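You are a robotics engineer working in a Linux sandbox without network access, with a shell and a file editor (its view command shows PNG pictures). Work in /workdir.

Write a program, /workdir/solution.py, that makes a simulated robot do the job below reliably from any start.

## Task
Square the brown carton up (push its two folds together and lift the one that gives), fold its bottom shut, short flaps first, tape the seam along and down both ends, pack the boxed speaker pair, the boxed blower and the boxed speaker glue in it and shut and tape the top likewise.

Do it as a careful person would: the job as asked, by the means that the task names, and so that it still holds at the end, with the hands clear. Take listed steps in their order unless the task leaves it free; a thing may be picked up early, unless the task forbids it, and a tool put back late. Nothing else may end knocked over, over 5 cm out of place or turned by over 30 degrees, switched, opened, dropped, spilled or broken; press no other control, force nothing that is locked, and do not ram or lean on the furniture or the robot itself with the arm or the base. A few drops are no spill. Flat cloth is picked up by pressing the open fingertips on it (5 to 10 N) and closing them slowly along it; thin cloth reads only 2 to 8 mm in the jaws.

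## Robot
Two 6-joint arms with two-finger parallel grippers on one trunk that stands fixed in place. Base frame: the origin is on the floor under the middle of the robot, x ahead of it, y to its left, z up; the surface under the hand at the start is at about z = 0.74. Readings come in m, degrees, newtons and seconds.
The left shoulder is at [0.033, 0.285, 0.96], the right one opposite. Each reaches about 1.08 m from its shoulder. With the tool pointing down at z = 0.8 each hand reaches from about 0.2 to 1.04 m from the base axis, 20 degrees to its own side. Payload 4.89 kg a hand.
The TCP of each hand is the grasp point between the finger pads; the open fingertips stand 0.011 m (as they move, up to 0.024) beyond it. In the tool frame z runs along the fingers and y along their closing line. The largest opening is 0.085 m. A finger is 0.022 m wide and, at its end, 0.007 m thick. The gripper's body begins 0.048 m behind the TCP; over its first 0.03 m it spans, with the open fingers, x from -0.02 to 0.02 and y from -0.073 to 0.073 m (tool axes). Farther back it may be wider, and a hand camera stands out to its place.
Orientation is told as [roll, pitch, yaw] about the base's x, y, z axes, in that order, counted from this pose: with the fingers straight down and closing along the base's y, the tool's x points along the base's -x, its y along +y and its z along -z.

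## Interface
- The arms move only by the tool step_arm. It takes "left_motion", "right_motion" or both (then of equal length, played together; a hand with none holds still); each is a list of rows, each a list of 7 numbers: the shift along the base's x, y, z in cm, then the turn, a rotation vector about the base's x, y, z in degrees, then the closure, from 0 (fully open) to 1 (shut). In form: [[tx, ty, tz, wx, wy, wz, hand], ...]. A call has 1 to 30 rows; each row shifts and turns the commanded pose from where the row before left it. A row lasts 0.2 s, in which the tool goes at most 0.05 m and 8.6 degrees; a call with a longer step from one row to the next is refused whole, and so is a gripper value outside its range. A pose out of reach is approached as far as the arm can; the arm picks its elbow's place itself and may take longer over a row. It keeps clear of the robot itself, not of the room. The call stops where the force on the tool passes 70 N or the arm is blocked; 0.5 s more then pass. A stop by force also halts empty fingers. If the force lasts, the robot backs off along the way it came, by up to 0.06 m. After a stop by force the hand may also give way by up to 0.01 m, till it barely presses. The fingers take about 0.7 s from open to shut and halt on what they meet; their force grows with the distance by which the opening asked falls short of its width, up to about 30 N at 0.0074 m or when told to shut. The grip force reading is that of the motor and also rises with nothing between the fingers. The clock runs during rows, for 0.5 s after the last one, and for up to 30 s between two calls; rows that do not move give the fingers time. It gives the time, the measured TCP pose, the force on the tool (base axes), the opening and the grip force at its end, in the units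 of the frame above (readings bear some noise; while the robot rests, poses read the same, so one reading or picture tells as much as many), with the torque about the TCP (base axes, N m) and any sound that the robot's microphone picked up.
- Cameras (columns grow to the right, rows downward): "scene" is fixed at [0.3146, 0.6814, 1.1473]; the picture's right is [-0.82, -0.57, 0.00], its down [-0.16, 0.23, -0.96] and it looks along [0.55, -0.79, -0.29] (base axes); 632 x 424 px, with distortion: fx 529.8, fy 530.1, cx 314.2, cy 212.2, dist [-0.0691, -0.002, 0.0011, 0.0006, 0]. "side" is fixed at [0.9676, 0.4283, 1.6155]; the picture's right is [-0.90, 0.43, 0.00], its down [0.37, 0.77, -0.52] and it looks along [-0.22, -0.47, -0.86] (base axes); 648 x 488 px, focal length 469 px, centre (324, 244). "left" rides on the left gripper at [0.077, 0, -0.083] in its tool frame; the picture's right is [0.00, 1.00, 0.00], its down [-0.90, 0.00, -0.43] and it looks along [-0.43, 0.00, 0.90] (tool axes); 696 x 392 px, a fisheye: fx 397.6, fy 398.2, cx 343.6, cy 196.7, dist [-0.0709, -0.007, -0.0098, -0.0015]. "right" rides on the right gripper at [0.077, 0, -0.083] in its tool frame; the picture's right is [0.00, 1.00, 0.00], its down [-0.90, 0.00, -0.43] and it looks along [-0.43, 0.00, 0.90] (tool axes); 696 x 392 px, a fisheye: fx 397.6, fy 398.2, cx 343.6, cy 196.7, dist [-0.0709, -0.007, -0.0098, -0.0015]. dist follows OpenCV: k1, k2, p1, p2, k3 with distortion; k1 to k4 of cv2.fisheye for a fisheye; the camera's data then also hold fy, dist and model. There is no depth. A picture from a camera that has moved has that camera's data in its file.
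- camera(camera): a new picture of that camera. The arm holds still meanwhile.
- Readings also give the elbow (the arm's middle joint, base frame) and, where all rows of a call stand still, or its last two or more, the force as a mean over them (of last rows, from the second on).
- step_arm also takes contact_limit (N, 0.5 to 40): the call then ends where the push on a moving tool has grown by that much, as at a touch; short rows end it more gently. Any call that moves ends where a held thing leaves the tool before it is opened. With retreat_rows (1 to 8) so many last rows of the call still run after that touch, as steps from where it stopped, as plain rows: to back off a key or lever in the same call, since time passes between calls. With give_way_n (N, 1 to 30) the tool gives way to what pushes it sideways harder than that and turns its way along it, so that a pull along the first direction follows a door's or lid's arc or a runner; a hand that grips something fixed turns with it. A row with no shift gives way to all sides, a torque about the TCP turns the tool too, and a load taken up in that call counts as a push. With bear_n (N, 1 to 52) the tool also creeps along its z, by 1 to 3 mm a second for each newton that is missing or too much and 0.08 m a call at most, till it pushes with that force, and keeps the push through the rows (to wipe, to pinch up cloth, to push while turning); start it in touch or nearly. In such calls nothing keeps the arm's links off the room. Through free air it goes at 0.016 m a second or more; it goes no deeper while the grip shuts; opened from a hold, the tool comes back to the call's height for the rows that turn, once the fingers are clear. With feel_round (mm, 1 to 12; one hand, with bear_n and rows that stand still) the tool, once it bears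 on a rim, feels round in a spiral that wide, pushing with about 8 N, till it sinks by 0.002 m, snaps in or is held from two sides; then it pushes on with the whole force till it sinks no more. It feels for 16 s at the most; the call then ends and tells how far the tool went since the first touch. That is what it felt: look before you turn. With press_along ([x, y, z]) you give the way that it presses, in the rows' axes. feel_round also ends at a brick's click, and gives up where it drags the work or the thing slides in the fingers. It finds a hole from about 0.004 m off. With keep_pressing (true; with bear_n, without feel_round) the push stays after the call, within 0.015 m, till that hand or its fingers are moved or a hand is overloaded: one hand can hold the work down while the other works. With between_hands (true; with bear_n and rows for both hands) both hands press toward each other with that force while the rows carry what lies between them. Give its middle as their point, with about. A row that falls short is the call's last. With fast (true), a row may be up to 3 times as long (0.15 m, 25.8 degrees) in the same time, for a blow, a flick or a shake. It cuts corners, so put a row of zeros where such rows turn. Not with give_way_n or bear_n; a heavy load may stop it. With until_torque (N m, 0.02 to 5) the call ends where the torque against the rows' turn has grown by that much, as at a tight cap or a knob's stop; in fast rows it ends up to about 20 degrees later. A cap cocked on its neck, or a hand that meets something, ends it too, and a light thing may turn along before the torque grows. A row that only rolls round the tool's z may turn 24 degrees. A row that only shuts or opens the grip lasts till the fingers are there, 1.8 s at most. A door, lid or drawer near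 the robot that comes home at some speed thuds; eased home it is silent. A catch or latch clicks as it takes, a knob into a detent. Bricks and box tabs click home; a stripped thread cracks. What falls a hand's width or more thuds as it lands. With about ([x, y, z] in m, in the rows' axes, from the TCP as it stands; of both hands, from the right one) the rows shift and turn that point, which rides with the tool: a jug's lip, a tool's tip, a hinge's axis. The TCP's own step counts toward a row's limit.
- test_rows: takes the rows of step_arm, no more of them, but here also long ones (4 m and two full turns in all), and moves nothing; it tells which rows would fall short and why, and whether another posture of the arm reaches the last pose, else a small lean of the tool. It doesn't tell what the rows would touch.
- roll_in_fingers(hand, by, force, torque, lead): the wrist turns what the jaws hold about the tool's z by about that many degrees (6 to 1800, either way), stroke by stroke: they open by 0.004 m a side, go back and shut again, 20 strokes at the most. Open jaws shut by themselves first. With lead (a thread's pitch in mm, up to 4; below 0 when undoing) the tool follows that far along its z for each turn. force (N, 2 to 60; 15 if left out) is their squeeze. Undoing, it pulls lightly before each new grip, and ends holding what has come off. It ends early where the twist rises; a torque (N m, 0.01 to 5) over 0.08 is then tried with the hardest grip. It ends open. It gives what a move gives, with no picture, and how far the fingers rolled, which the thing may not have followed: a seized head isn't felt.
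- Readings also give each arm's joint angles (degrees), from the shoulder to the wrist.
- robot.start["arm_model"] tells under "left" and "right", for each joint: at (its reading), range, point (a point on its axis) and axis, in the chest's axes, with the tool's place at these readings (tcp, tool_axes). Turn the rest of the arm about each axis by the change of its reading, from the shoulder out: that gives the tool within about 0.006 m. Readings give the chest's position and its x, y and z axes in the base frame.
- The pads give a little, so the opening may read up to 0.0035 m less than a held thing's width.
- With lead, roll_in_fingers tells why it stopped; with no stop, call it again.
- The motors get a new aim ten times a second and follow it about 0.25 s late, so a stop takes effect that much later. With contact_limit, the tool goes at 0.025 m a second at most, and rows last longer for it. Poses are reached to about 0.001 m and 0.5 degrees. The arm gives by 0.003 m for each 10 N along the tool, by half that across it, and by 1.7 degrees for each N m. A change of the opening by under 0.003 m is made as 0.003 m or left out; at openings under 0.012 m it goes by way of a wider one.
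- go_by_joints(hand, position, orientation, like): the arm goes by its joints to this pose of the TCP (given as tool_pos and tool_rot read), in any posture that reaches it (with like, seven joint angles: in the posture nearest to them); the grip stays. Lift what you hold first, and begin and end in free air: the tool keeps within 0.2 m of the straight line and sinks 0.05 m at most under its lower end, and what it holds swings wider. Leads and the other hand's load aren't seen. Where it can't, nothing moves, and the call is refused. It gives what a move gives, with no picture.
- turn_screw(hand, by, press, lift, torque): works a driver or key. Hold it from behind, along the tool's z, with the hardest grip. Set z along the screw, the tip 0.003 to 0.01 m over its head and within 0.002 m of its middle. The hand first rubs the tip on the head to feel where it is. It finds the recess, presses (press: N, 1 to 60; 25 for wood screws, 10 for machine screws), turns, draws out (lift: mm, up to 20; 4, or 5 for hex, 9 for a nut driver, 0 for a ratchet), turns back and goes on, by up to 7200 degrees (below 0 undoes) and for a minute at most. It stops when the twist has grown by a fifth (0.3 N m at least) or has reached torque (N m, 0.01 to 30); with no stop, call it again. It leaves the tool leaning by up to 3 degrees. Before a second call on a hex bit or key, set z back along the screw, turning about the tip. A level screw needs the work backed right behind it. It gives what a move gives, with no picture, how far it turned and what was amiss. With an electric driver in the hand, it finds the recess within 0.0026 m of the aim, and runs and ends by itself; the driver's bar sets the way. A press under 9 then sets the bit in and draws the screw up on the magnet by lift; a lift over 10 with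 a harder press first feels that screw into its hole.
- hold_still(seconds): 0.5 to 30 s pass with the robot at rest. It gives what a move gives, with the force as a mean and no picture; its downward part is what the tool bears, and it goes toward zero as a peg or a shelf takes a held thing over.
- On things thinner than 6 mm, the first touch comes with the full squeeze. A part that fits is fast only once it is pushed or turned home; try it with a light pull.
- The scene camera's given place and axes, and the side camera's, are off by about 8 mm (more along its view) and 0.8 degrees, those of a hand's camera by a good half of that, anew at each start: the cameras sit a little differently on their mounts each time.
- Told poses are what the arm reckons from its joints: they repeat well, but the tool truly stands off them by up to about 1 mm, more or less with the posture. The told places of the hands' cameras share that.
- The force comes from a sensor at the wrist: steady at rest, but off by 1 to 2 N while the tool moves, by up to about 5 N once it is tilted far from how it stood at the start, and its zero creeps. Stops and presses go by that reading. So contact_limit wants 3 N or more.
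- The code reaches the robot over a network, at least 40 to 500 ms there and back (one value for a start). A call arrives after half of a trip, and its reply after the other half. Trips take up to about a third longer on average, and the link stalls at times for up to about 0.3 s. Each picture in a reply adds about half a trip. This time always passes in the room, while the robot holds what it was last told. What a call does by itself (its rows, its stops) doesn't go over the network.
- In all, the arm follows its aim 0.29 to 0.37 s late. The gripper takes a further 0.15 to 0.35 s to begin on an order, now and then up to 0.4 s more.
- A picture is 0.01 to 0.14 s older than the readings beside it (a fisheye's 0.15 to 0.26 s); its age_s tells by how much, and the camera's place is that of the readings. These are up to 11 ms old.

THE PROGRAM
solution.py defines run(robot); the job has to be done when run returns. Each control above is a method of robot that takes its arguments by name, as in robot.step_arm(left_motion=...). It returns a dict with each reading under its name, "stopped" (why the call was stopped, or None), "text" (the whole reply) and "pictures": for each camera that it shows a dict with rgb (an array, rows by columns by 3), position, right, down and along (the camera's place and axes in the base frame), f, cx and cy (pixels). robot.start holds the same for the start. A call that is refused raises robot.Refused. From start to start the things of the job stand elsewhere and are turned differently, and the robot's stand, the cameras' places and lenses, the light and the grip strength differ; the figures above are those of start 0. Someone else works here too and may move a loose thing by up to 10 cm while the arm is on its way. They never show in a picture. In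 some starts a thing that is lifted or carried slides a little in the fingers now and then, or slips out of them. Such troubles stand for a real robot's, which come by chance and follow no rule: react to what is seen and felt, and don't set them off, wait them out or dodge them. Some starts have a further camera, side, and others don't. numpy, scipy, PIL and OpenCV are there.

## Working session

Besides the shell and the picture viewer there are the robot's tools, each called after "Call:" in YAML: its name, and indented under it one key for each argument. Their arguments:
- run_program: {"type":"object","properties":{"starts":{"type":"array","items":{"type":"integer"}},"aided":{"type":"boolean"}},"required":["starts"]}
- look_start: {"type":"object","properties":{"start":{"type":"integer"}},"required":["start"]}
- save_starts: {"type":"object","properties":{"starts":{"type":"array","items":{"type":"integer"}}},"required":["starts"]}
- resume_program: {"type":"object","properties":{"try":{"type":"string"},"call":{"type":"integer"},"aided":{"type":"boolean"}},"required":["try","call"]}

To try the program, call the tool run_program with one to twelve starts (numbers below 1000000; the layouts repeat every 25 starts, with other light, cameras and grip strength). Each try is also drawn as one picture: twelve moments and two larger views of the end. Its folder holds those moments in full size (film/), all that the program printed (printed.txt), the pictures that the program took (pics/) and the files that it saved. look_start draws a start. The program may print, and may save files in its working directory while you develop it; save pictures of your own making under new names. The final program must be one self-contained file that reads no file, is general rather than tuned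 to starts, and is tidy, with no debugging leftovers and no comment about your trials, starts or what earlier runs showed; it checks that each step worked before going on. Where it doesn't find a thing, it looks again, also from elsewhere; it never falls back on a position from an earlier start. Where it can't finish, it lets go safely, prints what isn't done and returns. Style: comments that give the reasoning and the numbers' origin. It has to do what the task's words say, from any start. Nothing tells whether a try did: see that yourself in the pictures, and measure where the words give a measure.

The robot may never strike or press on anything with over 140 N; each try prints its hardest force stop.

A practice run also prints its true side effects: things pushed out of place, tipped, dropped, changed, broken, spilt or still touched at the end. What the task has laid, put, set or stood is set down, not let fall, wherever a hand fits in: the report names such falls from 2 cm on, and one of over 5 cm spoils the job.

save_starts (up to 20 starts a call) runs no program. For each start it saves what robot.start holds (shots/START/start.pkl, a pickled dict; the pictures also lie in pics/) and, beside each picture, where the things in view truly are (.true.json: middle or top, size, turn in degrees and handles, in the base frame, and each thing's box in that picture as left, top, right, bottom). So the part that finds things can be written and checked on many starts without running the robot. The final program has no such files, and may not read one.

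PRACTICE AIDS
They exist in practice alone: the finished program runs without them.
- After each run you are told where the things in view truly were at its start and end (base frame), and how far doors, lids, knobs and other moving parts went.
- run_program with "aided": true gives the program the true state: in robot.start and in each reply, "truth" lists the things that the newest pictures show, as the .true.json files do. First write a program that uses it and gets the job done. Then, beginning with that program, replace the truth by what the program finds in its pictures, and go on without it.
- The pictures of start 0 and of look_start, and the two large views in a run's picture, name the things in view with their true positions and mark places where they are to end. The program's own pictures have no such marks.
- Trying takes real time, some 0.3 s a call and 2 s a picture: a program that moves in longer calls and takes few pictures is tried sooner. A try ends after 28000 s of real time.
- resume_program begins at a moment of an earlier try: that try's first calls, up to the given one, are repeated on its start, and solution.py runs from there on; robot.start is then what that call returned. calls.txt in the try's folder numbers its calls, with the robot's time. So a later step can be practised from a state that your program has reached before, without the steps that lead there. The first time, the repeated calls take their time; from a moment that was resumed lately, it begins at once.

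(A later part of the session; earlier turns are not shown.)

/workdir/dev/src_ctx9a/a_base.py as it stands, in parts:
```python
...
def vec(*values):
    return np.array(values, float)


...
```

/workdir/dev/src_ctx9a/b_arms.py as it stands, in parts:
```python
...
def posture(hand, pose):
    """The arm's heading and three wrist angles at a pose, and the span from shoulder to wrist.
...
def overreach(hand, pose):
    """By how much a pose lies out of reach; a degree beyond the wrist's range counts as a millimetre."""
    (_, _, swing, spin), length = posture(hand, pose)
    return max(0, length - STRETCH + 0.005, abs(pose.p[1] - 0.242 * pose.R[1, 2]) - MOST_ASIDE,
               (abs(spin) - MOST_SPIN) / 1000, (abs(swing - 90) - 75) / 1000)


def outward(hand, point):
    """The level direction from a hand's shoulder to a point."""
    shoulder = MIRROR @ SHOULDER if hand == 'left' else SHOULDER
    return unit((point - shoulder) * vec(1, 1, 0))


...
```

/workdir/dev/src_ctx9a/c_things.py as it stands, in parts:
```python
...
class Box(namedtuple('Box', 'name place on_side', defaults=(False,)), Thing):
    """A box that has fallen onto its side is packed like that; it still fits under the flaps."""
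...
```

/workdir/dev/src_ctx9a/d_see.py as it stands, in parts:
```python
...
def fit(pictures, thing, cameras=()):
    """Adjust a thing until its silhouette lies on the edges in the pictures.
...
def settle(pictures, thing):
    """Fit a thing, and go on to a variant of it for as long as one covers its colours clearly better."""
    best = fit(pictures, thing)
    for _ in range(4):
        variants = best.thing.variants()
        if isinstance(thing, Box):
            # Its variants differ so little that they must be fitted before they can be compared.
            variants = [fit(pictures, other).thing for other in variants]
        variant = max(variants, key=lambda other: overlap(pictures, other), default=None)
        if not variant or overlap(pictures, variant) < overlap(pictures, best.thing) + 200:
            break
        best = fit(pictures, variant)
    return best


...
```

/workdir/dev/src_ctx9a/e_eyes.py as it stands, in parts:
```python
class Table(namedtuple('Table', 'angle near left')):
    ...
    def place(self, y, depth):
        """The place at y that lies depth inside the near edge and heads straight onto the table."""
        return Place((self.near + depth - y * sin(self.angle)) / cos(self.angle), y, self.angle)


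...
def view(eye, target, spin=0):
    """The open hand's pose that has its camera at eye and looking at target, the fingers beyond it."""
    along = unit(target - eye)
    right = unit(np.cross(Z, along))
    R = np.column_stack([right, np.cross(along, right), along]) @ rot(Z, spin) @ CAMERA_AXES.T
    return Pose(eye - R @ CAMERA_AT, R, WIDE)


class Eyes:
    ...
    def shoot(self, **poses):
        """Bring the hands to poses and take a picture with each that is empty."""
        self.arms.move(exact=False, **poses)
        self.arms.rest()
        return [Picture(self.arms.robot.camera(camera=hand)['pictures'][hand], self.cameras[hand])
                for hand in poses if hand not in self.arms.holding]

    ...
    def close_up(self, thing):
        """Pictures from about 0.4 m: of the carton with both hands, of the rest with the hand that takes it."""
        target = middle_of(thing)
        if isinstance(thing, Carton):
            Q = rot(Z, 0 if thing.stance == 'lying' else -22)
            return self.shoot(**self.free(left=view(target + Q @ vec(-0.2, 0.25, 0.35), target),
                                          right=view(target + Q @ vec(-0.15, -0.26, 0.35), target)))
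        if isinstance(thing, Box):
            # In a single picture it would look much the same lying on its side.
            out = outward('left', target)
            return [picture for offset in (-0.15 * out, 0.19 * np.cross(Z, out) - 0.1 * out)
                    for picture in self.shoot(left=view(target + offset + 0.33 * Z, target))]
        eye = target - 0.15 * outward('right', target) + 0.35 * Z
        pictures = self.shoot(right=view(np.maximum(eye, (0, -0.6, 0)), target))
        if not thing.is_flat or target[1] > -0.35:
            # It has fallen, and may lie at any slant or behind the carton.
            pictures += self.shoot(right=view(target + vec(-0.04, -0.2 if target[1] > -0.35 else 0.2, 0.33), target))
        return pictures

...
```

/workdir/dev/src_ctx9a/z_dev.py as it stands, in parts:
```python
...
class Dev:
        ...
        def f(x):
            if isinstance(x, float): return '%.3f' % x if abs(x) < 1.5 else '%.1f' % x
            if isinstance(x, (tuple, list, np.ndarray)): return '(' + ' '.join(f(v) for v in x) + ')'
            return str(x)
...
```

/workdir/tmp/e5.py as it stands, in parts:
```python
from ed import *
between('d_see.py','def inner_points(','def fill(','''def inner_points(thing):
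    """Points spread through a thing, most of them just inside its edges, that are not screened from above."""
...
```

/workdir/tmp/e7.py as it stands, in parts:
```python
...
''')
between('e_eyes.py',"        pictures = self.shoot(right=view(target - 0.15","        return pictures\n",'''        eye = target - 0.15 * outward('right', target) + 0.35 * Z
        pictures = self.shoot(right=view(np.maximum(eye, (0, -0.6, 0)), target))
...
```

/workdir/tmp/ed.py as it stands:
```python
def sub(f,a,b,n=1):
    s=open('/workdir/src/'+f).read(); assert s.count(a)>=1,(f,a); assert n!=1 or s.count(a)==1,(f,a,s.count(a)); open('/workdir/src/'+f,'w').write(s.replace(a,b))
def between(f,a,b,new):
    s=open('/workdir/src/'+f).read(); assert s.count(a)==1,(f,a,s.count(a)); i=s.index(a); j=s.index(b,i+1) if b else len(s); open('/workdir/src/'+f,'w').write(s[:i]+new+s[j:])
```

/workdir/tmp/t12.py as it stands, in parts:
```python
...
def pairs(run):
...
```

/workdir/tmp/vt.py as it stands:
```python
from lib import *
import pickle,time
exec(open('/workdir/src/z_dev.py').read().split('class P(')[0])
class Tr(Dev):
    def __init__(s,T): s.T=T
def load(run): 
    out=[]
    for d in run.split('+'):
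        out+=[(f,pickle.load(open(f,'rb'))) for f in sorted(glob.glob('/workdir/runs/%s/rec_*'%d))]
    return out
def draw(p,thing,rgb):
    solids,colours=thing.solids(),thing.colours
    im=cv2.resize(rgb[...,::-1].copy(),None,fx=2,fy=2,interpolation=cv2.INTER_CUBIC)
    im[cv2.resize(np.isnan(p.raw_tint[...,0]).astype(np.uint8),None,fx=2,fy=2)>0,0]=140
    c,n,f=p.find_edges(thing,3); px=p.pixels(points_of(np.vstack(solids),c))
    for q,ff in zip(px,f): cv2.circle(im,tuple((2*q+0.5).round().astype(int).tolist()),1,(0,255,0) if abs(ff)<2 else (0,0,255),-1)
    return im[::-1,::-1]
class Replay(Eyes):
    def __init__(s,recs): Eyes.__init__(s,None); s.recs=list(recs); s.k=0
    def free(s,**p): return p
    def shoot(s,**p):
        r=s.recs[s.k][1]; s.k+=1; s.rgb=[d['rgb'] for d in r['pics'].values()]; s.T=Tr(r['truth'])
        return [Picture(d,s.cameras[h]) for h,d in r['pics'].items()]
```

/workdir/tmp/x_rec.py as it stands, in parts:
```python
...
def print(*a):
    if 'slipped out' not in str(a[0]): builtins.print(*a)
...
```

```bash
cd /workdir/tmp; cat > t13.py <<'EOF'
from t12 import *
rows=[]
for run,call in (('074_start53','0031'),('074_start50','0025'),('074_start60','0089'),('074_start74','0037')):
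    recs,E,out=pairs(run)
    k,n=[(k,n) for k,n in out if 'rec_'+call in recs[k][0]][0]
    E.k=k; P=E.shoot(); rg=list(E.rgb); P+=E.shoot(); rg+=E.rgb; pl=E.T.place('boxed '+n)
    print(run,n,pl,E.T.T['boxed '+n]['centre'],'fault',E.cameras['left'].fault)
    for p in P: print('   ',fit([p],Box(n,pl)))
    ims=[]
    for side in (False,True):
        F=fit(P,Box(n,pl,side)); print('  both',F)
        for p,rgb in zip(P,rg):
            im=draw(p,F.thing,rgb); ims.append(im[392-130:392+130,696-190:696+190])
    rows.append(np.hstack(ims))
cv2.imwrite('s.png',np.vstack(rows))
EOF
python t13.py
```

```text
074_start53 blower Place(x=0.757, y=0.099, heading=148.0) [0.757, 0.099, 0.755] fault [ 0.0005 -0.0006 -0.0025 -0.3703  0.3391  0.2478]
    Fit(thing=Box(name='blower', place=Place(x=np.float64(0.7538546975002359), y=np.float64(0.0987701229565982), heading=np.float64(148.20217506539146)), on_side=False), match=np.float64(0.9565217391304348), points=np.int64(44))
    Fit(thing=Box(name='blower', place=Place(x=np.float64(0.7555158000917858), y=np.float64(0.10297960475767652), heading=np.float64(148.49327635033376)), on_side=False), match=np.float64(1.0), points=np.int64(26))
  both Fit(thing=Box(name='blower', place=Place(x=np.float64(0.753704191641922), y=np.float64(0.0990181325349848), heading=np.float64(148.3106859919338)), on_side=False), match=np.float64(0.7638888888888888), points=np.int64(55))
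  both Fit(thing=Box(name='blower', place=Place(x=np.float64(0.7457092302581597), y=np.float64(0.11405575486898276), heading=np.float64(148.2114857586866)), on_side=True), match=np.float64(0.9583333333333334), points=np.int64(46))
074_start50 speaker pair Place(x=0.91, y=0.213, heading=-120.0) [0.91, 0.213, 0.755] fault [ 0.0007  0.0015 -0.0067 -0.3173  0.2892  0.2825]
    Fit(thing=Box(name='speaker pair', place=Place(x=np.float64(0.9101641238169026), y=np.float64(0.21133491460884324), heading=np.float64(-120.32887058089199)), on_side=False), match=np.float64(0.9814814814814815), points=np.int64(53))
    Fit(thing=Box(name='speaker pair', place=Place(x=np.float64(0.9092364444721922), y=np.float64(0.21200269907411945), heading=np.float64(-120.51180076751092)), on_side=False), match=np.float64(0.9736842105263158), points=np.int64(37))
  both Fit(thing=Box(name='speaker pair', place=Place(x=np.float64(0.9097877125989721), y=np.float64(0.2115760904201907), heading=np.float64(-120.37195520098255)), on_side=False), match=np.float64(0.9891304347826086), points=np.int64(91))
  both Fit(thing=Box(name='speaker pair', place=Place(x=np.float64(0.9102666523877707), y=np.float64(0.21439320073199133), heading=np.float64(-120.31400700043784)), on_side=True), match=np.float64(0.7831325301204819), points=np.int64(65))
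074_start60 speaker glue Place(x=0.71, y=0.187, heading=-115.0) [0.71, 0.187, 0.758] fault [0.0003 0.0024 0.0009 0.0813 0.0289 0.0631]
    Fit(thing=Box(name='speaker glue', place=Place(x=np.float64(0.7114417493941511), y=np.float64(0.18737074233780537), heading=np.float64(-115.06017057487752)), on_side=False), match=np.float64(0.9411764705882353), points=np.int64(32))
    Fit(thing=Box(name='speaker glue', place=Place(x=np.float64(0.7103058378408384), y=np.float64(0.18802669717838338), heading=np.float64(-114.18891347782738)), on_side=False), match=np.float64(1.0), points=np.int64(20))
  both Fit(thing=Box(name='speaker glue', place=Place(x=np.float64(0.7109618908664684), y=np.float64(0.18755325138670834), heading=np.float64(-114.54507886574414)), on_side=False), match=np.float64(0.9629629629629629), points=np.int64(52))
  both Fit(thing=Box(name='speaker glue', place=Place(x=np.float64(0.7109487859240441), y=np.float64(0.18695321708597962), heading=np.float64(-114.87649211193899)), on_side=True), match=np.float64(0.7608695652173914), points=np.int64(35))
074_start74 speaker glue Place(x=0.812, y=0.091, heading=-96.0) [0.812, 0.091, 0.758] fault [ 0.0021 -0.0004 -0.0091 -0.1741  0.3687 -0.0949]
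    Fit(thing=Box(name='speaker glue', place=Place(x=np.float64(0.8095991763511212), y=np.float64(0.08990407138165768), heading=np.float64(-95.22567007238845)), on_side=False), match=np.float64(0.9545454545454546), points=np.int64(21))
    Fit(thing=Box(name='speaker glue', place=Place(x=np.float64(0.8111717183689874), y=np.float64(0.09360785672334462), heading=np.float64(-95.32024645099072)), on_side=False), match=np.float64(1.0), points=np.int64(19))
  both Fit(thing=Box(name='speaker glue', place=Place(x=np.float64(0.8102850620134449), y=np.float64(0.09005337222535577), heading=np.float64(-95.92268071493724)), on_side=False), match=np.float64(0.8292682926829268), points=np.int64(34))
  both Fit(thing=Box(name='speaker glue', place=Place(x=np.float64(0.8094249576267882), y=np.float64(0.09316121949525034), heading=np.float64(-95.67708676350564)), on_side=True), match=np.float64(0.5405405405405406), points=np.int64(20))
```

View /workdir/tmp/s.png

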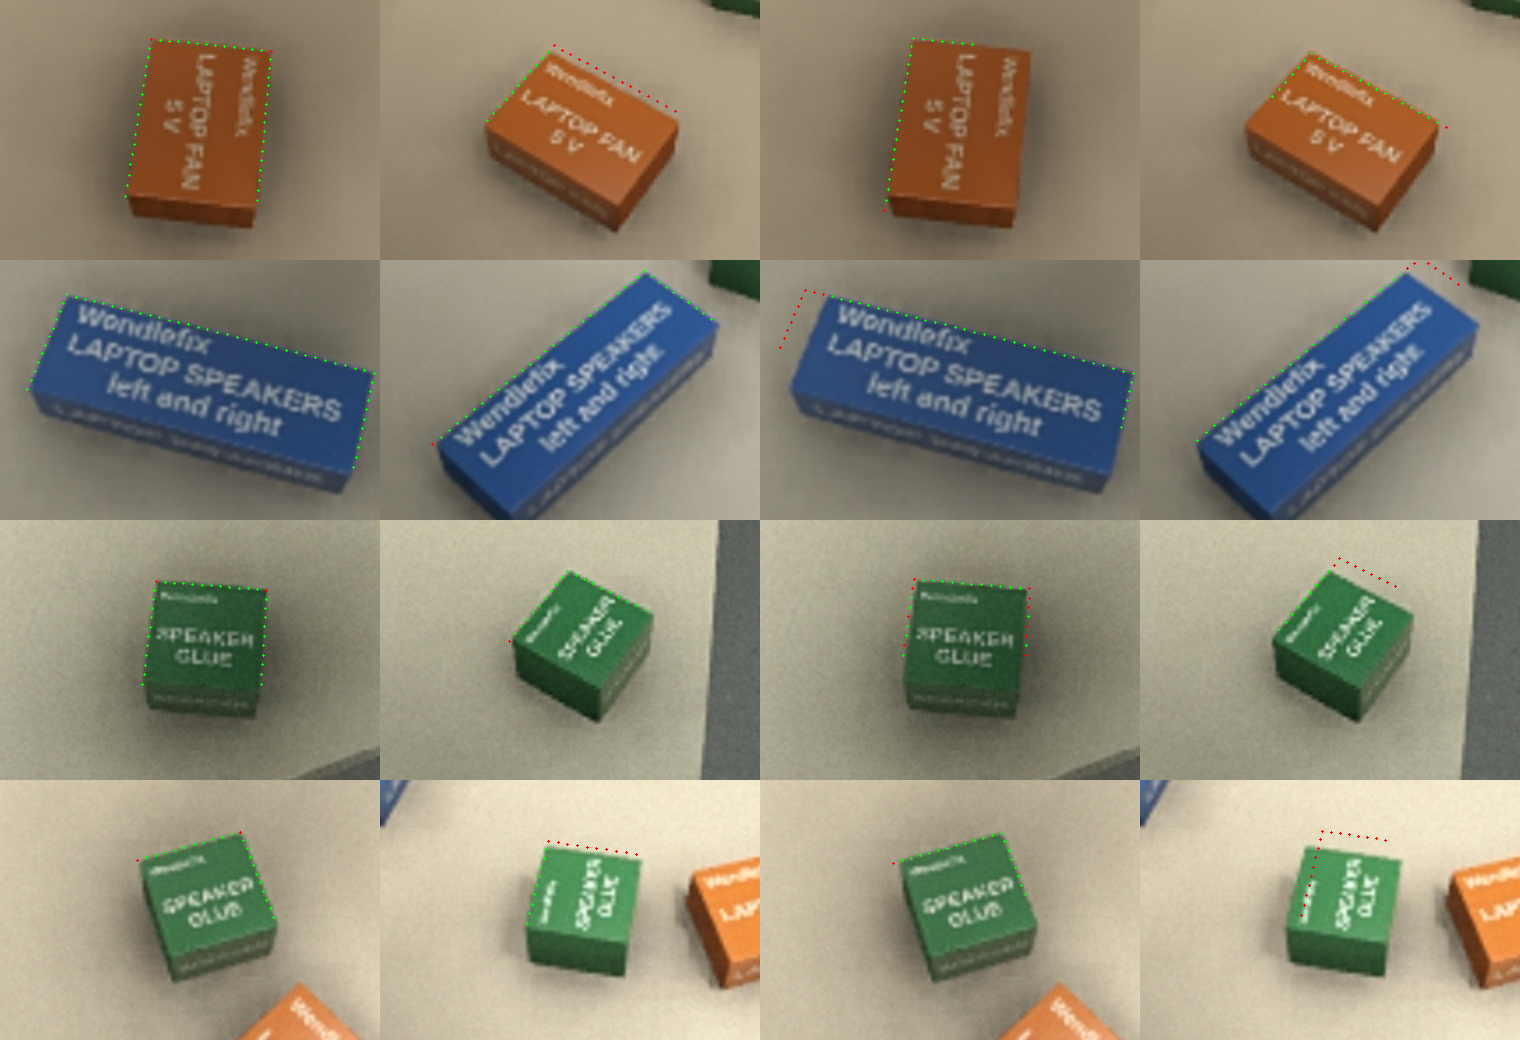

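```bash
cd /workdir; cat src/a_base.py src/b_arms.py; python - <<'EOF'
import pickle,glob
s=pickle.load(open(sorted(glob.glob('/workdir/shots/*/start.pkl'))[0],'rb'))
for j in s['arm_model']['left']['joints'] if 'joints' in s['arm_model']['left'] else [s['arm_model']['left']]: print(j)
EOF
```

```text
"""Squares up a flat carton, tapes its bottom, packs three boxes into it and tapes its top."""
import contextlib
import itertools
import math
import re
from collections import namedtuple

import cv2
import numpy as np
from scipy.spatial.transform import Rotation

# ---------------------------------------------------------------------------------------------
# Geometry. Lengths are in metres, angles in degrees, forces in newtons.
# ---------------------------------------------------------------------------------------------

X, Y, Z = np.eye(3)
TABLE = 0.74  # height of the table top, from the robot's description


class Trouble(Exception):
    """A step did not go as planned. Whoever catches it looks again before going on."""


class Lost(Exception):
    """The job cannot go on."""


def vec(*values):
    return np.array(values, float)


def norm(v):
    return np.linalg.norm(v, axis=-1)


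def unit(v):
    return v / norm(v)[..., None]


def sin(angle):
    return math.sin(math.radians(angle))


def cos(angle):
    return math.cos(math.radians(angle))


def bearing(v):
    return math.degrees(math.atan2(v[1], v[0]))


def nearest_angle(angle, like, period):
    """The one of angle + k * period that lies nearest to like."""
    return (angle - like + period / 2) % period - period / 2 + like


def rotation(rotation_vector):
    return Rotation.from_rotvec(rotation_vector, degrees=True).as_matrix()


def rot(axis, angle):
    return rotation(axis * angle)


def turn_between(R0, R1):
    return Rotation.from_matrix(R1 @ R0.T).as_rotvec(degrees=True)


def blend(a, b, share):
    return a + (b - a) * share


# ---------------------------------------------------------------------------------------------
# The arms
# ---------------------------------------------------------------------------------------------

HANDS = ('left', 'right')
SIDE = {'left': 1, 'right': -1}
DOWN = np.diag([-1.0, 1.0, -1.0])  # tool axes at roll = pitch = yaw = 0
MIRROR = np.diag([1.0, -1.0, 1.0])
WIDE = 0.085                       # the largest opening
SHOULDER = vec(0.06, -0.42, 0.96)  # where the right arm's first two axes cross (arm_model)
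STRETCH = 0.805                    # upper arm and forearm add up to 0.817; keep a little in hand
MOST_SPIN = 170                    # the last joint goes to 175
MOST_ASIDE = 0.66                  # for the wrist; the forearm stands out 0.2 further, and a wall may be near

# A pose of a hand: TCP, tool axes, opening, and the least number of rows to get there.
# What is left as None stays as it was.
Pose = namedtuple('Pose', 'p R width rows', defaults=(None, None, None, 1))


def tips(point, R, width, edge=0.0):
    """The pose that has the fingertips at point; edge picks a spot along their 22 mm width.

    The tips stand 11 mm beyond the TCP when open and swing out to 24.5 mm as they shut.
    """
    length = 0.0245 - 0.0135 * (width / WIDE) ** 2.2
    return Pose(point - R @ vec(edge, 0, length), R, width)


def aloft(x, y, z, heading=0, lean=0):
    return Pose(vec(x, y, z), rot(Z, heading) @ rot(Y, -lean) @ DOWN, WIDE)


PARKED = {'left': aloft(0.6, 0.3, 1.1), 'right': aloft(0.6, -0.5, 1.1)}


def raised(pose, height):
    return pose._replace(p=pose.p + height * Z)


def posture(hand, pose):
    """The arm's heading and three wrist angles at a pose, and the span from shoulder to wrist.

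    From arm_model: the wrist's centre lies 0.242 behind the TCP and 0.134 beside the plane of the
    arm, and the forearm ends 0.1 short of it. The left arm is the mirror image of the right.
    """
    p, R = (MIRROR @ pose.p, MIRROR @ pose.R @ MIRROR) if hand == 'left' else pose[:2]
    wrist = p - 0.242 * R[:, 2] - SHOULDER
    heading = bearing(wrist) - math.degrees(math.asin(min(1, 0.134 / norm(wrist[:2]))))
    ahead, beside = rot(Z, heading)[:, :2].T
    link = unit(np.cross(R[:, 2], beside))
    pitch = bearing((link @ ahead, -link[2]))
    swing = math.degrees(math.acos(R[:, 2] @ beside))
    spin = bearing((-link @ R[:, 0], np.cross(R[:, 0], link) @ R[:, 2]))
    forearm = wrist - 0.1 * link
    return vec(heading, pitch, swing, spin), math.hypot(forearm @ ahead, forearm[2])


def axes_of(hand, angles):
    """The tool axes that belong to the angles of posture()."""
    R = rot(Z, angles[0]) @ rot(Y, angles[1]) @ rot(X, 90 - angles[2]) @ DOWN @ rot(Z, angles[3])
    return MIRROR @ R @ MIRROR if hand == 'left' else R


def span(hand, pose):
    return posture(hand, pose)[1]


def overreach(hand, pose):
    """By how much a pose lies out of reach; a degree beyond the wrist's range counts as a millimetre."""
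    (_, _, swing, spin), length = posture(hand, pose)
    return max(0, length - STRETCH + 0.005, abs(pose.p[1] - 0.242 * pose.R[1, 2]) - MOST_ASIDE,
               (abs(spin) - MOST_SPIN) / 1000, (abs(swing - 90) - 75) / 1000)


def outward(hand, point):
    """The level direction from a hand's shoulder to a point."""
    shoulder = MIRROR @ SHOULDER if hand == 'left' else SHOULDER
    return unit((point - shoulder) * vec(1, 1, 0))


def within_reach(hand, pose):
    """The pose, drawn toward the shoulder as far as is needed to reach it."""
    for _ in range(3):
        excess = span(hand, pose) - STRETCH
        if excess > 0:
            pose = pose._replace(p=pose.p - excess * outward(hand, pose.p))
    return pose


def between(hand, a, b, count):
    """count poses from just after a up to b. Wide turns follow the joints, to stay in their range."""
    shares = np.arange(1, count + 1) / count
    turn = turn_between(a.R, b.R)
    first, last = posture(hand, a)[0], posture(hand, b)[0]
    if norm(turn) > 40 or abs(last[3] - first[3]) > 180:
        axes = [axes_of(hand, blend(first, last, k)) for k in shares]
    else:
        axes = [rotation(turn * k) @ a.R for k in shares]
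    return [Pose(blend(a.p, b.p, k), R, b.width) for k, R in zip(shares, axes)]


def rows_needed(hand, a, b, step, turn):
    axes = [a.R] + [pose.R for pose in between(hand, a, b, 10)]
    angle = 10.3 * max(norm(turn_between(u, v)) for u, v in zip(axes, axes[1:]))
    return max(b.rows, math.ceil(norm(b.p - a.p) / step - 1e-6), math.ceil(angle / turn - 1e-6))


class Arms:
    """Moves the hands through absolute poses and keeps what they feel and hear."""

    def __init__(self, robot):
        self.robot = robot
        self.reading = robot.start
        self.aim = {hand: self.measured(hand)._replace(width=WIDE) for hand in HANDS}
        self.holding = {}  # for each hand that carries something, the pose in which to put it back
        self.heard = ''

    def measured(self, hand):
        R = Rotation.from_euler('xyz', self.reading[hand + '_tool_rot'], degrees=True).as_matrix()
        return Pose(vec(*self.reading[hand + '_tool_pos']), R @ DOWN, self.opening(hand))

    def opening(self, hand):
        return self.reading[hand + '_width']

    def force(self, hand):
        return vec(*self.reading[hand + '_wrist_force'])

    def adopt(self, hand):
        """Take the measured pose as the aim, as the robot does after a stop."""
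        self.aim[hand] = self.measured(hand)._replace(width=self.aim[hand].width)

    def rest(self):
        """Stand still for a moment, so that poses and forces read steady."""
        self.reading = self.robot.hold_still(seconds=0.5)
        for hand in HANDS:
            # A pose adopted under load is off by what the arm gave; a free hand shows by how much.
            is_free = hand not in self.holding and norm(self.force(hand)) < 5
            if is_free and norm(self.measured(hand).p - self.aim[hand].p) > 0.0015:
                self.adopt(hand)

    def move(self, left=None, right=None, step=0.04, turn=8.0, exact=True, **options):
        """Move through poses, by at most step and turn a row. Tells whether a touch ended it.

        Paths of equal length are played in time with each other. Unless exact, it will do to get
        as far as the joints allow.
        """
        paths = {hand: [path] if isinstance(path, Pose) else path
                 for hand, path in zip(HANDS, (left, right)) if path}
        rows = self.split(paths, step, turn)
        while any(rows.values()):
            idle = {hand: [self.aim[hand]] for hand in HANDS if hand not in rows}
            stopped, done = self.play({hand: poses[:30] for hand, poses in rows.items()}, options), 30
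            lost = re.search(r'row (\d+)(?: \((\w+) hand\))?: the held thing left', stopped or '')
            for hand in list(self.holding):
                if self.opening(hand) < 0.01 or lost and lost[2] == hand:
                    del self.holding[hand]
                    raise Trouble(f'what the {hand} hand held has slipped out')
            if lost:
                # The robot takes a flap that springs off the fingers for a lost load. Go on, and
                # renew the other hand's push, which the stop has ended.
                if idle:
                    self.play(idle, {})
                rest = {hand: poses[min(int(lost[1]), len(poses)) - 1:] for hand, poses in rows.items()}
                rows, done = self.split(rest, step, turn), 0
            elif stopped and 'contact_limit' in options and 'changed by' in stopped:
                return True
            elif stopped and not exact and not self.reading['stopped']:
                return False
            elif stopped:
                raise Trouble(stopped)
            rows = {hand: poses[done:] for hand, poses in rows.items()}
        return False

    def both(self, *pairs, **options):
        """Move both hands through pairs of poses, each given by hand."""
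        return self.move(*([pair[hand] for pair in pairs] for hand in HANDS), **options)

    def one(self, hand, *poses, **options):
        return self.move(**{hand: list(poses)}, **options)

    def shift(self, hand, offset, **options):
        return self.one(hand, Pose(self.aim[hand].p + offset), **options)

    def alone(self, hand, *poses):
        """Move a hand while the other gets out of its way."""
        self.move(**{**PARKED, hand: list(poses)})

    def set_opening(self, hand, width):
        self.one(hand, Pose(width=width, rows=5))

    def withdraw(self):
        """Ease off what is pressed or pinched but not carried, back out along the fingers and rise."""
        for hand in HANDS:
            self.adopt(hand)
        empty = [hand for hand in HANDS if hand not in self.holding]
        # Giving way by 1.5 mm a newton frees the hand; the sensor's own offset makes little of that.
        self.move(**{hand: Pose(self.aim[hand].p + np.clip(0.0015 * self.force(hand), -0.02, 0.02),
                                width=min(WIDE, self.opening(hand) + 0.012), rows=6) for hand in empty}, exact=False)
        paths = {}
        for hand, (p, R, *_) in self.aim.items():
            out = p - (0.04 * R[:, 2] if hand in empty else 0)
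            paths[hand] = [Pose(out), Pose(vec(*out[:2], max(out[2], TABLE + 0.3)))]
        self.move(**paths, step=0.02, exact=False)

    def split(self, paths, step, turn):
        """One pose a row for each hand. A row out of reach would end the call, so none is."""
        legs = {}
        for hand, path in paths.items():
            stops = [self.aim[hand]]
            for pose in path:
                if hand in self.holding:
                    pose = pose._replace(width=None)
                filled = [old if new is None else new for old, new in zip(stops[-1], pose)]
                stops.append(within_reach(hand, Pose(*filled)))
                # Quick moves go through free air and may be cut short; slow ones may not.
                if step < 0.015 and norm(stops[-1].p - filled[0]) > 0.004:
                    raise Trouble(f'{filled[0].round(2)} is too far for the {hand} hand')
            legs[hand] = list(zip(stops, stops[1:]))
        counts = {hand: [max(1, rows_needed(hand, a, b, step, turn)) for a, b in legs[hand]] for hand in legs}
        if len({len(c) for c in counts.values()}) == 1:
            counts = dict.fromkeys(legs, np.max(list(counts.values()), axis=0))
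        rows = {hand: [within_reach(hand, pose) for (a, b), count in zip(legs[hand], counts[hand])
                       for pose in between(hand, a, b, count)] for hand in legs}
        longest = max(map(len, rows.values()), default=0)
        return {hand: poses + poses[-1:] * (longest - len(poses)) for hand, poses in rows.items()}

    def play(self, rows, options):
        """One call of step_arm. Gives the reason why it stopped, if it did."""
        motions = {}
        for hand, poses in rows.items():
            motions[hand + '_motion'] = [
                [float(v) for v in (*100 * (b.p - a.p), *turn_between(a.R, b.R), 1 - b.width / WIDE)]
                for a, b in zip([self.aim[hand]] + poses, poses)]
        self.reading = self.robot.step_arm(**motions, **options)
        self.heard += ' '.join(re.findall(r'heard: .*', self.reading['text']))
        stopped = self.reading['stopped']
        self.aim.update({hand: poses[-1] for hand, poses in rows.items()})
        for hand in HANDS:
            aim, there = self.aim[hand], self.measured(hand)
            if self.reading['stopped'] or 'bear_n' in options and hand in rows:
                self.adopt(hand)
            elif norm(there.p - aim.p) > 0.02 or norm(turn_between(there.R, aim.R)) > 10:
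                self.adopt(hand)
                stopped = f'the {hand} hand fell short of its aim'
        return stopped

    def press(self, hand, way, force, zero, stiffness=3300, most=0.02):
        """Move a hand along way until it pushes with that force. zero: its reading in free air.

        The stiffness (N/m) is the arm's own unless what it pushes on gives more.
        """
        gone, before = 0.0, np.inf
        for _ in range(12):
            missing = force + (self.force(hand) - zero) @ way
            if abs(missing) < max(1.2, 0.15 * force):
                return gone
            # While the force hardly grows, something soft is giving way: take longer steps.
            eager = 2 if 0.8 * before < missing else 1
            step, before = np.clip(eager * missing / stiffness, -0.005, 0.005), abs(missing)
            gone += step
            if gone > most:
                break
            self.shift(hand, step * way, step=0.003)
        if missing > force / 2:
            raise Trouble(f'the {hand} hand found nothing to press on')
        return gone

    def squeeze(self, poses_at, gap, across, force, zero):
        """Narrow poses_at(gap) until the hands press toward each other with force. Gives the gap."""
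        least = gap - 0.016
        while True:
            felt = (self.force('left') - self.force('right') - zero) @ across / 2
            if felt > 0.85 * force:
                return gap
            # Each arm gives 0.15 mm a newton across the tool.
            gap -= np.clip((force - felt) * 0.00016, 0.0005, 0.004)
            if gap < least:
                raise Trouble('nothing lies between the hands')
            self.both(poses_at(gap), step=0.002)


{'at': [11.26, 4.82, 0.0, 105.59, 110.42, 90.0, 11.27], 'range': [[-170.0, 170.0], [-95.0, 112.0], [0.0, 0.0], [2.0, 164.0], [-66.0, 273.0], [-170.0, 170.0], [-175.0, 175.0]], 'point': [[0.06, 0.42, 0.0], [0.0331, 0.2847, 0.0], [0.0331, 0.2847, 0.0], [0.0937, 0.4062, 0.4235], [0.454, 0.3344, 0.2868], [0.4292, 0.2099, 0.2868], [0.5273, 0.1903, 0.1868]], 'axis': [[0.0, 0.0, -1.0], [0.1952, 0.9808, 0.0], [0.0, 0.0, 0.0], [0.1952, 0.9808, 0.0], [-0.1952, -0.9808, 0.0], [0.9808, -0.1952, 0.0002], [-0.0002, 0.0001, 1.0]], 'slides': [False, False, False, False, False, False, False], 'tcp': [0.5273, 0.1903, 0.0447], 'tool_axes': [[-1.0, -0.0002, -0.0002], [-0.0002, 1.0, -0.0001], [0.0002, -0.0001, -1.0]]}
```

```bash
cd /workdir; cat src/g_tools.py; cat src/build.py
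```

```text
# ---------------------------------------------------------------------------------------------
# Handling the boxes
# ---------------------------------------------------------------------------------------------

# The shut hand and the wrist as balls: middle in the tool frame, and radius. The last is the camera.
BALLS = np.array([(0, 0, -0.02, 0.03), (0, 0, -0.07, 0.045), (0, 0, -0.15, 0.05), (0, 0, -0.242, 0.06),
                  (*CAMERA_AT, 0.03)])


def room_for(pose, carton):
    """How far a shut hand keeps from the carton, raised flaps and all."""
    middles = pose.p + BALLS[:, :3] @ pose.R.T
    over = middles[:, 2] - TABLE - carton.rim - FLAP
    return (np.maximum(distance_to(middles[:, :2], *footprint(carton)), over) - BALLS[:, 3]).min()


def slide(arms, hand, top, offsets, carton, force=7):
    """Press a fingertip on top of a thing and draw it over the table.

    The tip holds better (friction about 0.5) than the table (0.3), and the hand can lean far
    out, so this also fetches what cannot be gripped from above.
    """
    def finger(turn, lean):
        # Leaning far, the camera goes on the upper side to stay clear of the table.
        spin = 0 if lean <= 30 else math.copysign(160, turn or SIDE[hand])
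        R = rot(Z, bearing(outward(hand, top)) + turn) @ rot(Y, -lean) @ DOWN @ rot(Z, spin)
        return tips(top, R, 0.0, 0.011 * cos(spin))

    def drawback(angles):
        pose = finger(*angles)
        cramped = carton.stance != 'lying' and shortfall(0.02, room_for(pose, carton))
        furthest = max(overreach(hand, Pose(pose.p + way, pose.R)) for way in (0.03 * Z, *np.cumsum(offsets, axis=0)))
        return 10 * furthest + cramped + 1e-5 * (abs(angles[0]) + angles[1])

    pose = finger(*min(itertools.product(range(-135, 136, 15), range(15, 61, 5)), key=drawback))
    arms.alone(hand, raised(pose, 0.15 if carton.stance == 'lying' else 0.22))
    arms.one(hand, raised(pose, 0.025))
    if not arms.one(hand, raised(pose, -0.015), step=0.004, contact_limit=4):
        raise Trouble('the thing to slide is not under the finger')
    height = arms.aim[hand].p[2]
    for offset in offsets:
        pieces = math.ceil(norm(offset) / 0.12)
        for _ in range(pieces):
            if arms.aim[hand].p[2] > height - 0.01:  # else the tip has come off
                # The still rows let the push build up.
                arms.one(hand, Pose(rows=3), Pose(arms.aim[hand].p + offset / pieces), step=0.012,
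                         bear_n=force, press_along=[0, 0, -1])
    arms.shift(hand, 0.02 * Z, step=0.01)
    arms.shift(hand, 0.12 * Z)


# How each box is packed: the place of its middle along the carton, what it lies on (height over
# the table), how far from its middle it is gripped, and how far the hand leans back. The open
# hand only fits on the carton's centre line, so the small boxes go on the long one; all keep to
# the far part, where the near flap does not sweep when it is creased. Offsets and leans keep the
# camera off the near flap and the hand's back off the far one.
HEADROOM = 0.025  # what is left between the stack and the short flaps
Berth = namedtuple('Berth', 'x floor offset lean')
BERTHS = {'speaker pair': Berth(0.019, 0.007, 0.0, 0),
          'blower': Berth(0.004, 0.037, 0.012, 0),
          'speaker glue': Berth(0.074, 0.037, 0.0, 15)}


def box_grip(box):
    """The left hand's grip on a box, with its tips 9 mm over the box's underside."""
    berth = BERTHS[box.name]
    tip = vec(berth.offset, 0, 0.009 + 0.011 * sin(berth.lean))
    return Grip(*tips(tip, rot(Y, -berth.lean) @ DOWN, box.size[1]).p, berth.lean)


def pick_box(arms, box):
    width = box.size[1]
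    grip = box_grip(box).on(box.place)._replace(width=width + 0.018)
    arms.alone('left', raised(grip, 0.15), raised(grip, 0.04))
    if arms.move(left=grip, step=0.005, contact_limit=5):
        raise Trouble(f'a finger came down on something at the {box.name}')
    arms.set_opening('left', 0.0)
    if abs(arms.opening('left') - width + 0.001) > 0.004:
        raise Trouble(f'the {box.name} is not between the fingers')
    arms.holding['left'] = grip._replace(width=None)
    arms.shift('left', 0.05 * Z, step=0.02)


def carry(arms, hand, pose):
    """Rise to the height of a pose before going over to it, and only then come down."""
    here = arms.aim[hand].p
    high = max(here[2], pose.p[2])
    arms.one(hand, Pose(vec(*here[:2], high)), pose._replace(p=vec(*pose.p[:2], high)), pose)


def set_down(arms, hand, pose, below, highest=np.inf):
    """Lower what a hand holds until it rests, at most below under pose, and let go of it."""
    arms.one(hand, raised(pose, -below), step=0.005, contact_limit=5)
    if arms.aim[hand].p[2] - pose.p[2] > highest:
        raise Trouble('what was being set down met something on the way')
    del arms.holding[hand]
    arms.set_opening(hand, arms.opening(hand) + 0.012)
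    arms.shift(hand, -0.04 * arms.aim[hand].R[:, 2], step=0.01)


def put_back(arms, hand, pose):
    """Lay what a hand holds on the table."""
    carry(arms, hand, raised(pose, 0.17))
    arms.one(hand, raised(pose, 0.04), step=0.03)
    set_down(arms, hand, pose, 0.012)
    arms.shift(hand, 0.14 * Z)


# ---------------------------------------------------------------------------------------------
# Handling the tape gun
# ---------------------------------------------------------------------------------------------

# The gun's weight turns it nose down between the pads until the handle's end rests against the
# palm, at a lean of about 35 degrees. Taken like that from the first, it has nowhere to sag to.
GUN_GRIP = Grip(-0.054, HANDLE[1], HANDLE[2] - 0.001, 33)
GUN_PUSH = 16  # a fingertip must press this hard to draw the gun's 4.5 N along


def take_gun(arms, grip):
    over = Pose(grip.p - 0.05 * grip.R[:, 2], grip.R, 0.048)
    arms.move(right=[raised(over, 0.12), over])
    if arms.move(right=Pose(grip.p), step=0.005, contact_limit=6):
        raise Trouble('a finger came down on the gun')
    arms.set_opening('right', 0.0)
    if not 0.017 < arms.opening('right') < 0.027:
        raise Trouble("the gun's handle is not between the fingers")
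    arms.holding['right'] = grip
    arms.shift('right', 0.03 * Z, step=0.005)


def grip_at_end(gun):
    """A grip from straight above, whichever side is up.

    The gun is to turn in it. It does so about the fingertips, which must therefore be near the
    handle's centre line.
    """
    p, R, _, _ = tips(gun.at(HANDLE_END) - 0.006 * Z, rot(Z, bearing(gun.axes[:, 1]) - 90) @ DOWN, HANDLE_SIZE[1])
    return Pose(p, axes_of('right', np.clip(posture('right', Pose(p, R))[0], -MOST_SPIN, MOST_SPIN)))


def right_gun(arms, gun, place):
    """Lift a gun by the end of its handle until it hangs, and lay it down at place, the right way up."""
    def nose_on_table(slope, lean):
        nose = vec(ROLLER[0] + ROLLER_RADIUS, 0, 0)
        tip = place.at(*nose + rot(Y, slope) @ (HANDLE_END - nose))
        return tips(tip, place.Q @ rot(Y, -lean) @ DOWN, 0.0)

    take_gun(arms, grip_at_end(gun))
    hanging = Pose(vec(*gun.top[:2], TABLE + 0.34))
    # Leaning further than the gun, the hand makes sure that it turns the right way.
    arms.move(right=[hanging, Pose(R=place.Q @ DOWN), raised(nose_on_table(75, 60), 0.05)], step=0.025)
    arms.move(right=[nose_on_table(slope, 35 + slope / 3) for slope in range(75, 4, -5)], step=0.015)
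    set_down(arms, 'right', nose_on_table(0, 35), 0.01)
    arms.shift('right', 0.14 * Z)


def tape_seam(arms, carton, grip):
    """Roll tape up the far end, along the seam and down the near end, and cut it there.

    The left hand holds the flaps shut and the carton still: first across the seam at the near
    end, then, once the tape holds the flaps, beside the roller's way. Tape takes about 4 N to
    stick, and the gun turns in the fingers from about 11 N on, so the roller bears with 7.
    """
    Q, tail = carton.Q, -0.044

    def across_seam(z):
        return tips(carton.at(-0.055, 0, z), Q @ rot(Y, -25) @ DOWN, 0.08, 0.011)

    def beside_seam(y, z):
        return tips(carton.at(0, y, z), Q @ rot(X, -45) @ rot(Z, 90) @ DOWN, 0.08, -0.011)

    def hold_down(*poses):
        arms.move(left=list(poses[:-1]))
        zero = arms.force('left')
        arms.move(left=poses[-1], step=0.008)
        arms.press('left', -Z, 22, zero)

    def gun_at(x, z, tilt, y=0.0):
        """The roller at a point and across the seam, the nose down and swung outward by tilt."""
        axes = Q @ rot(Y, -tilt) @ np.column_stack([-Z, X, -Y])
        return Pose(carton.at(x, y, z) + axes @ (grip[:3] - ROLLER), axes @ grip.on(ORIGIN).R)

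    def roll(x, z, tilt, way=None, stiffness=None, force=7):
        """Roll to a point, then bear along way. Gives how much further that took the roller."""
        arms.move(right=gun_at(x, z, tilt), step=0.005, turn=4)
        return 0.0 if way is None else arms.press('right', Q @ way, force, weight, stiffness)

    hold_down(across_seam(0.12), across_seam(0.075), across_seam(0.004))
    approach = [gun_at(0.15, 0.0, -5, -0.16), gun_at(0.15, -0.03, -5), gun_at(0.145, tail, -5)]
    arms.move(right=approach)
    arms.rest()
    weight, arms.heard = arms.force('right'), ''

    x = END + ROLLER_RADIUS - 0.003
    for z in np.linspace(tail, -0.003, 4):
        x -= roll(x, z, -5, -X, 800)
    if 'rip' not in arms.heard:
        arms.move(right=approach[1::-1], step=0.02)
        raise Trouble('no tape was heard to come off the roll')
    # The grip has given by some millimetres, so the way round the edge counts from the wall as felt.
    roll(x, 0.007, -5)
    z = 0.012
    roll(x - 0.006, z, -5)
    for x in (x - 0.018, 0.05, 0.01):
        z -= roll(x, z, -5, -Z, 3000)

    arms.move(left=across_seam(0.012)._replace(width=WIDE), step=0.005)
    arms.shift('left', 0.03 * Z)
    hold_down(Pose(arms.aim['left'].p + Q @ vec(0, 0.16, 0.02)), beside_seam(0.12, 0.05),
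              beside_seam(0.055, 0.015), beside_seam(0.055, 0.003))

    # Tilted by 70 degrees the roll clears the rim while the roller goes down the near end, and
    # the wall's push has little leverage to prise the fingers apart.
    for x, tilt in ((-0.02, 20), (-0.05, 45), (-0.075, 62), (-END + 0.008, 70)):
        z -= roll(x, z, tilt, -Z, 3000)
    x = -END - BOARD / 2 - ROLLER_RADIUS
    roll(x + 0.006, z - 0.001, 70)
    roll(x - 0.001, z - 0.006, 70)
    roll(x - 0.004, -0.004, 70)
    arms.rest()
    weight, arms.heard = arms.force('right'), ''  # the sensor's zero has changed with the tilt
    # The grip gives, so the tail is measured by ear: the roll rips for every 2 cm, and three rips
    # take it halfway down the wall. Further down it would run onto the other seam's tail.
    for z in (-0.008, -0.018, *np.arange(-0.026, -0.048, -0.004)):
        x += roll(x, z, 70, X, 1200, 6.5)
        if z < -0.02 and arms.heard.count('rip') >= 3:
            break

    # Tilting back brings the blade onto the tape.
    arms.heard = ''
    for tilt in range(40, 9, -3):
        roll(x - 0.005, z, tilt)
        if 'snap' in arms.heard:
            break
    arms.move(right=gun_at(x - 0.04, z, 45), step=0.01)
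    arms.move(left=beside_seam(0.055, 0.015)._replace(width=WIDE), step=0.005)
    arms.move(left=beside_seam(0.17, 0.12))
    arms.move(right=[gun_at(-0.15, 0.05, 45, -0.03), gun_at(0.05, 0.05, 10, -0.22)])
    if 'snap' not in arms.heard:
        raise Trouble('the tape was not heard to part')


"""build.py [try step] [-last N]: writes ../solution.py (dev build)"""
import sys,glob,base64,re,os,json
a=sys.argv[1:]; last=99
if '-last' in a: i=a.index('-last'); last=int(a[i+1]); del a[i:i+2]
extra=''
if '-x' in a: i=a.index('-x'); extra=open(a[i+1]).read(); del a[i:i+2]
os.chdir(os.path.dirname(os.path.abspath(__file__)))
src=''.join(open(f).read() for f in sorted(glob.glob('[a-y]_*.py')))
state,first,call='',0,0
if a:
    r,_,st=a[0].partition(':'); d=glob.glob('../runs/%03d_start%s'%(int(r),st or '*'))[0]; first=int(a[1]); f=glob.glob(d+'/state_%02d_*.pkl'%first)[0]
    call=int(re.search(r'_(\d+)\.pkl',f).group(1)); state=base64.b64encode(open(f,'rb').read()).decode()
    print('resume',os.path.basename(d),call)
src+='\n\n'+open('z_dev.py').read()+f'FIRST, LAST, FROM_CALL = {first}, {last}, {call}\nSTATE = {state!r}\n'
src+=extra
open('../solution.py','w').write(src); compile(src,'s','exec')
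```

```bash
cd /workdir/tmp; cat > e11.py <<'EOF'
from ed import *
between('e_eyes.py',"            # In a single picture it would look much the same lying on its side.","        eye = target - 0.15",
"""            # Only from straight above does it look clearly different when it lies on its side.
            # The hand leans for that, and reaches further the more it is spun.
            poses = [view(target + 0.33 * Z - 0.001 * outward('left', target), target, -spin) for spin in range(0, 151, 30)]
            return self.shoot(left=min(poses, key=lambda pose: overreach('left', pose)))
""")
sub('d_see.py',"variants = [fit(pictures, other).thing for other in variants]","variants = [f.thing for f in (fit(pictures, other) for other in variants) if f.sound]")
EOF
python e11.py; cat > t14.py <<'EOF'
from lib import *
for x,y in ((0.62,0.2),(0.7,0.2),(0.8,0.2),(0.9,0.2),(0.95,0.1),(1.0,0.0),(1.05,0.3),(0.9,-0.2),(0.7,-0.3)):
    t=vec(x,y,0.755); out=[]
    for spin in range(0,151,30):
        p=view(t+0.33*Z-0.001*outward('left',t),t,-spin); out.append('%.3f'%overreach('left',p))
    p=view(t+0.33*Z-0.001*outward('left',t),t,-90)
    print(x,y,out,p.p-0.242*p.R[:,2],posture('left',p))
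EOF
python t14.py
```

```text
0.62 0.2 ['0.000', '0.000', '0.000', '0.000', '0.000', '0.000'] [0.6692 0.3288 1.1954] (array([-4.0522, 11.435 , 67.0934, 62.1366]), 0.5642411195011384)
0.7 0.2 ['0.000', '0.000', '0.000', '0.000', '0.000', '0.000'] [0.7436 0.3308 1.1954] (array([-3.7762, 10.2777, 66.5747, 65.0779]), 0.6308864015938848)
0.8 0.2 ['0.055', '0.039', '0.000', '0.000', '0.000', '0.000'] [0.838  0.3325 1.1954] (array([-3.4413,  9.0907, 66.1123, 68.0356]), 0.718009813195645)
0.9 0.2 ['0.147', '0.131', '0.081', '0.008', '0.000', '0.000'] [0.9336 0.3337 1.1954] (array([-3.1396,  8.1275, 65.7856, 70.3985]), 0.8081178085615593)
0.95 0.1 ['0.222', '0.205', '0.155', '0.082', '0.006', '0.000'] [0.9954 0.2302 1.1954] (array([ 3.3995,  7.4832, 65.5901, 71.9634]), 0.8815952353041343)
1.0 0.0 ['0.304', '0.286', '0.235', '0.162', '0.087', '0.032'] [1.055  0.1264 1.1954] (array([ 9.0167,  6.8876, 65.4252, 73.4001]), 0.961835970017411)
1.05 0.3 ['0.272', '0.255', '0.204', '0.131', '0.055', '0.000'] [1.0653 0.437  1.1954] (array([-8.6301,  7.1063, 65.484 , 72.8736]), 0.930805676796603)
0.9 -0.2 ['0.318', '0.300', '0.249', '0.176', '0.101', '0.046'] [ 0.9808 -0.0883  1.1954] (array([21.5785,  6.7938, 65.4006, 73.6255]), 0.9757568025578909)
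0.7 -0.3 ['0.239', '0.222', '0.171', '0.098', '0.023', '0.000'] [ 0.8022 -0.2074  1.1954] (array([32.2845,  7.3505, 65.552 , 72.2842]), 0.8983429340785293)
```

```bash
cd /workdir; python src/build.py -last 2
```

```text
(no output)
```

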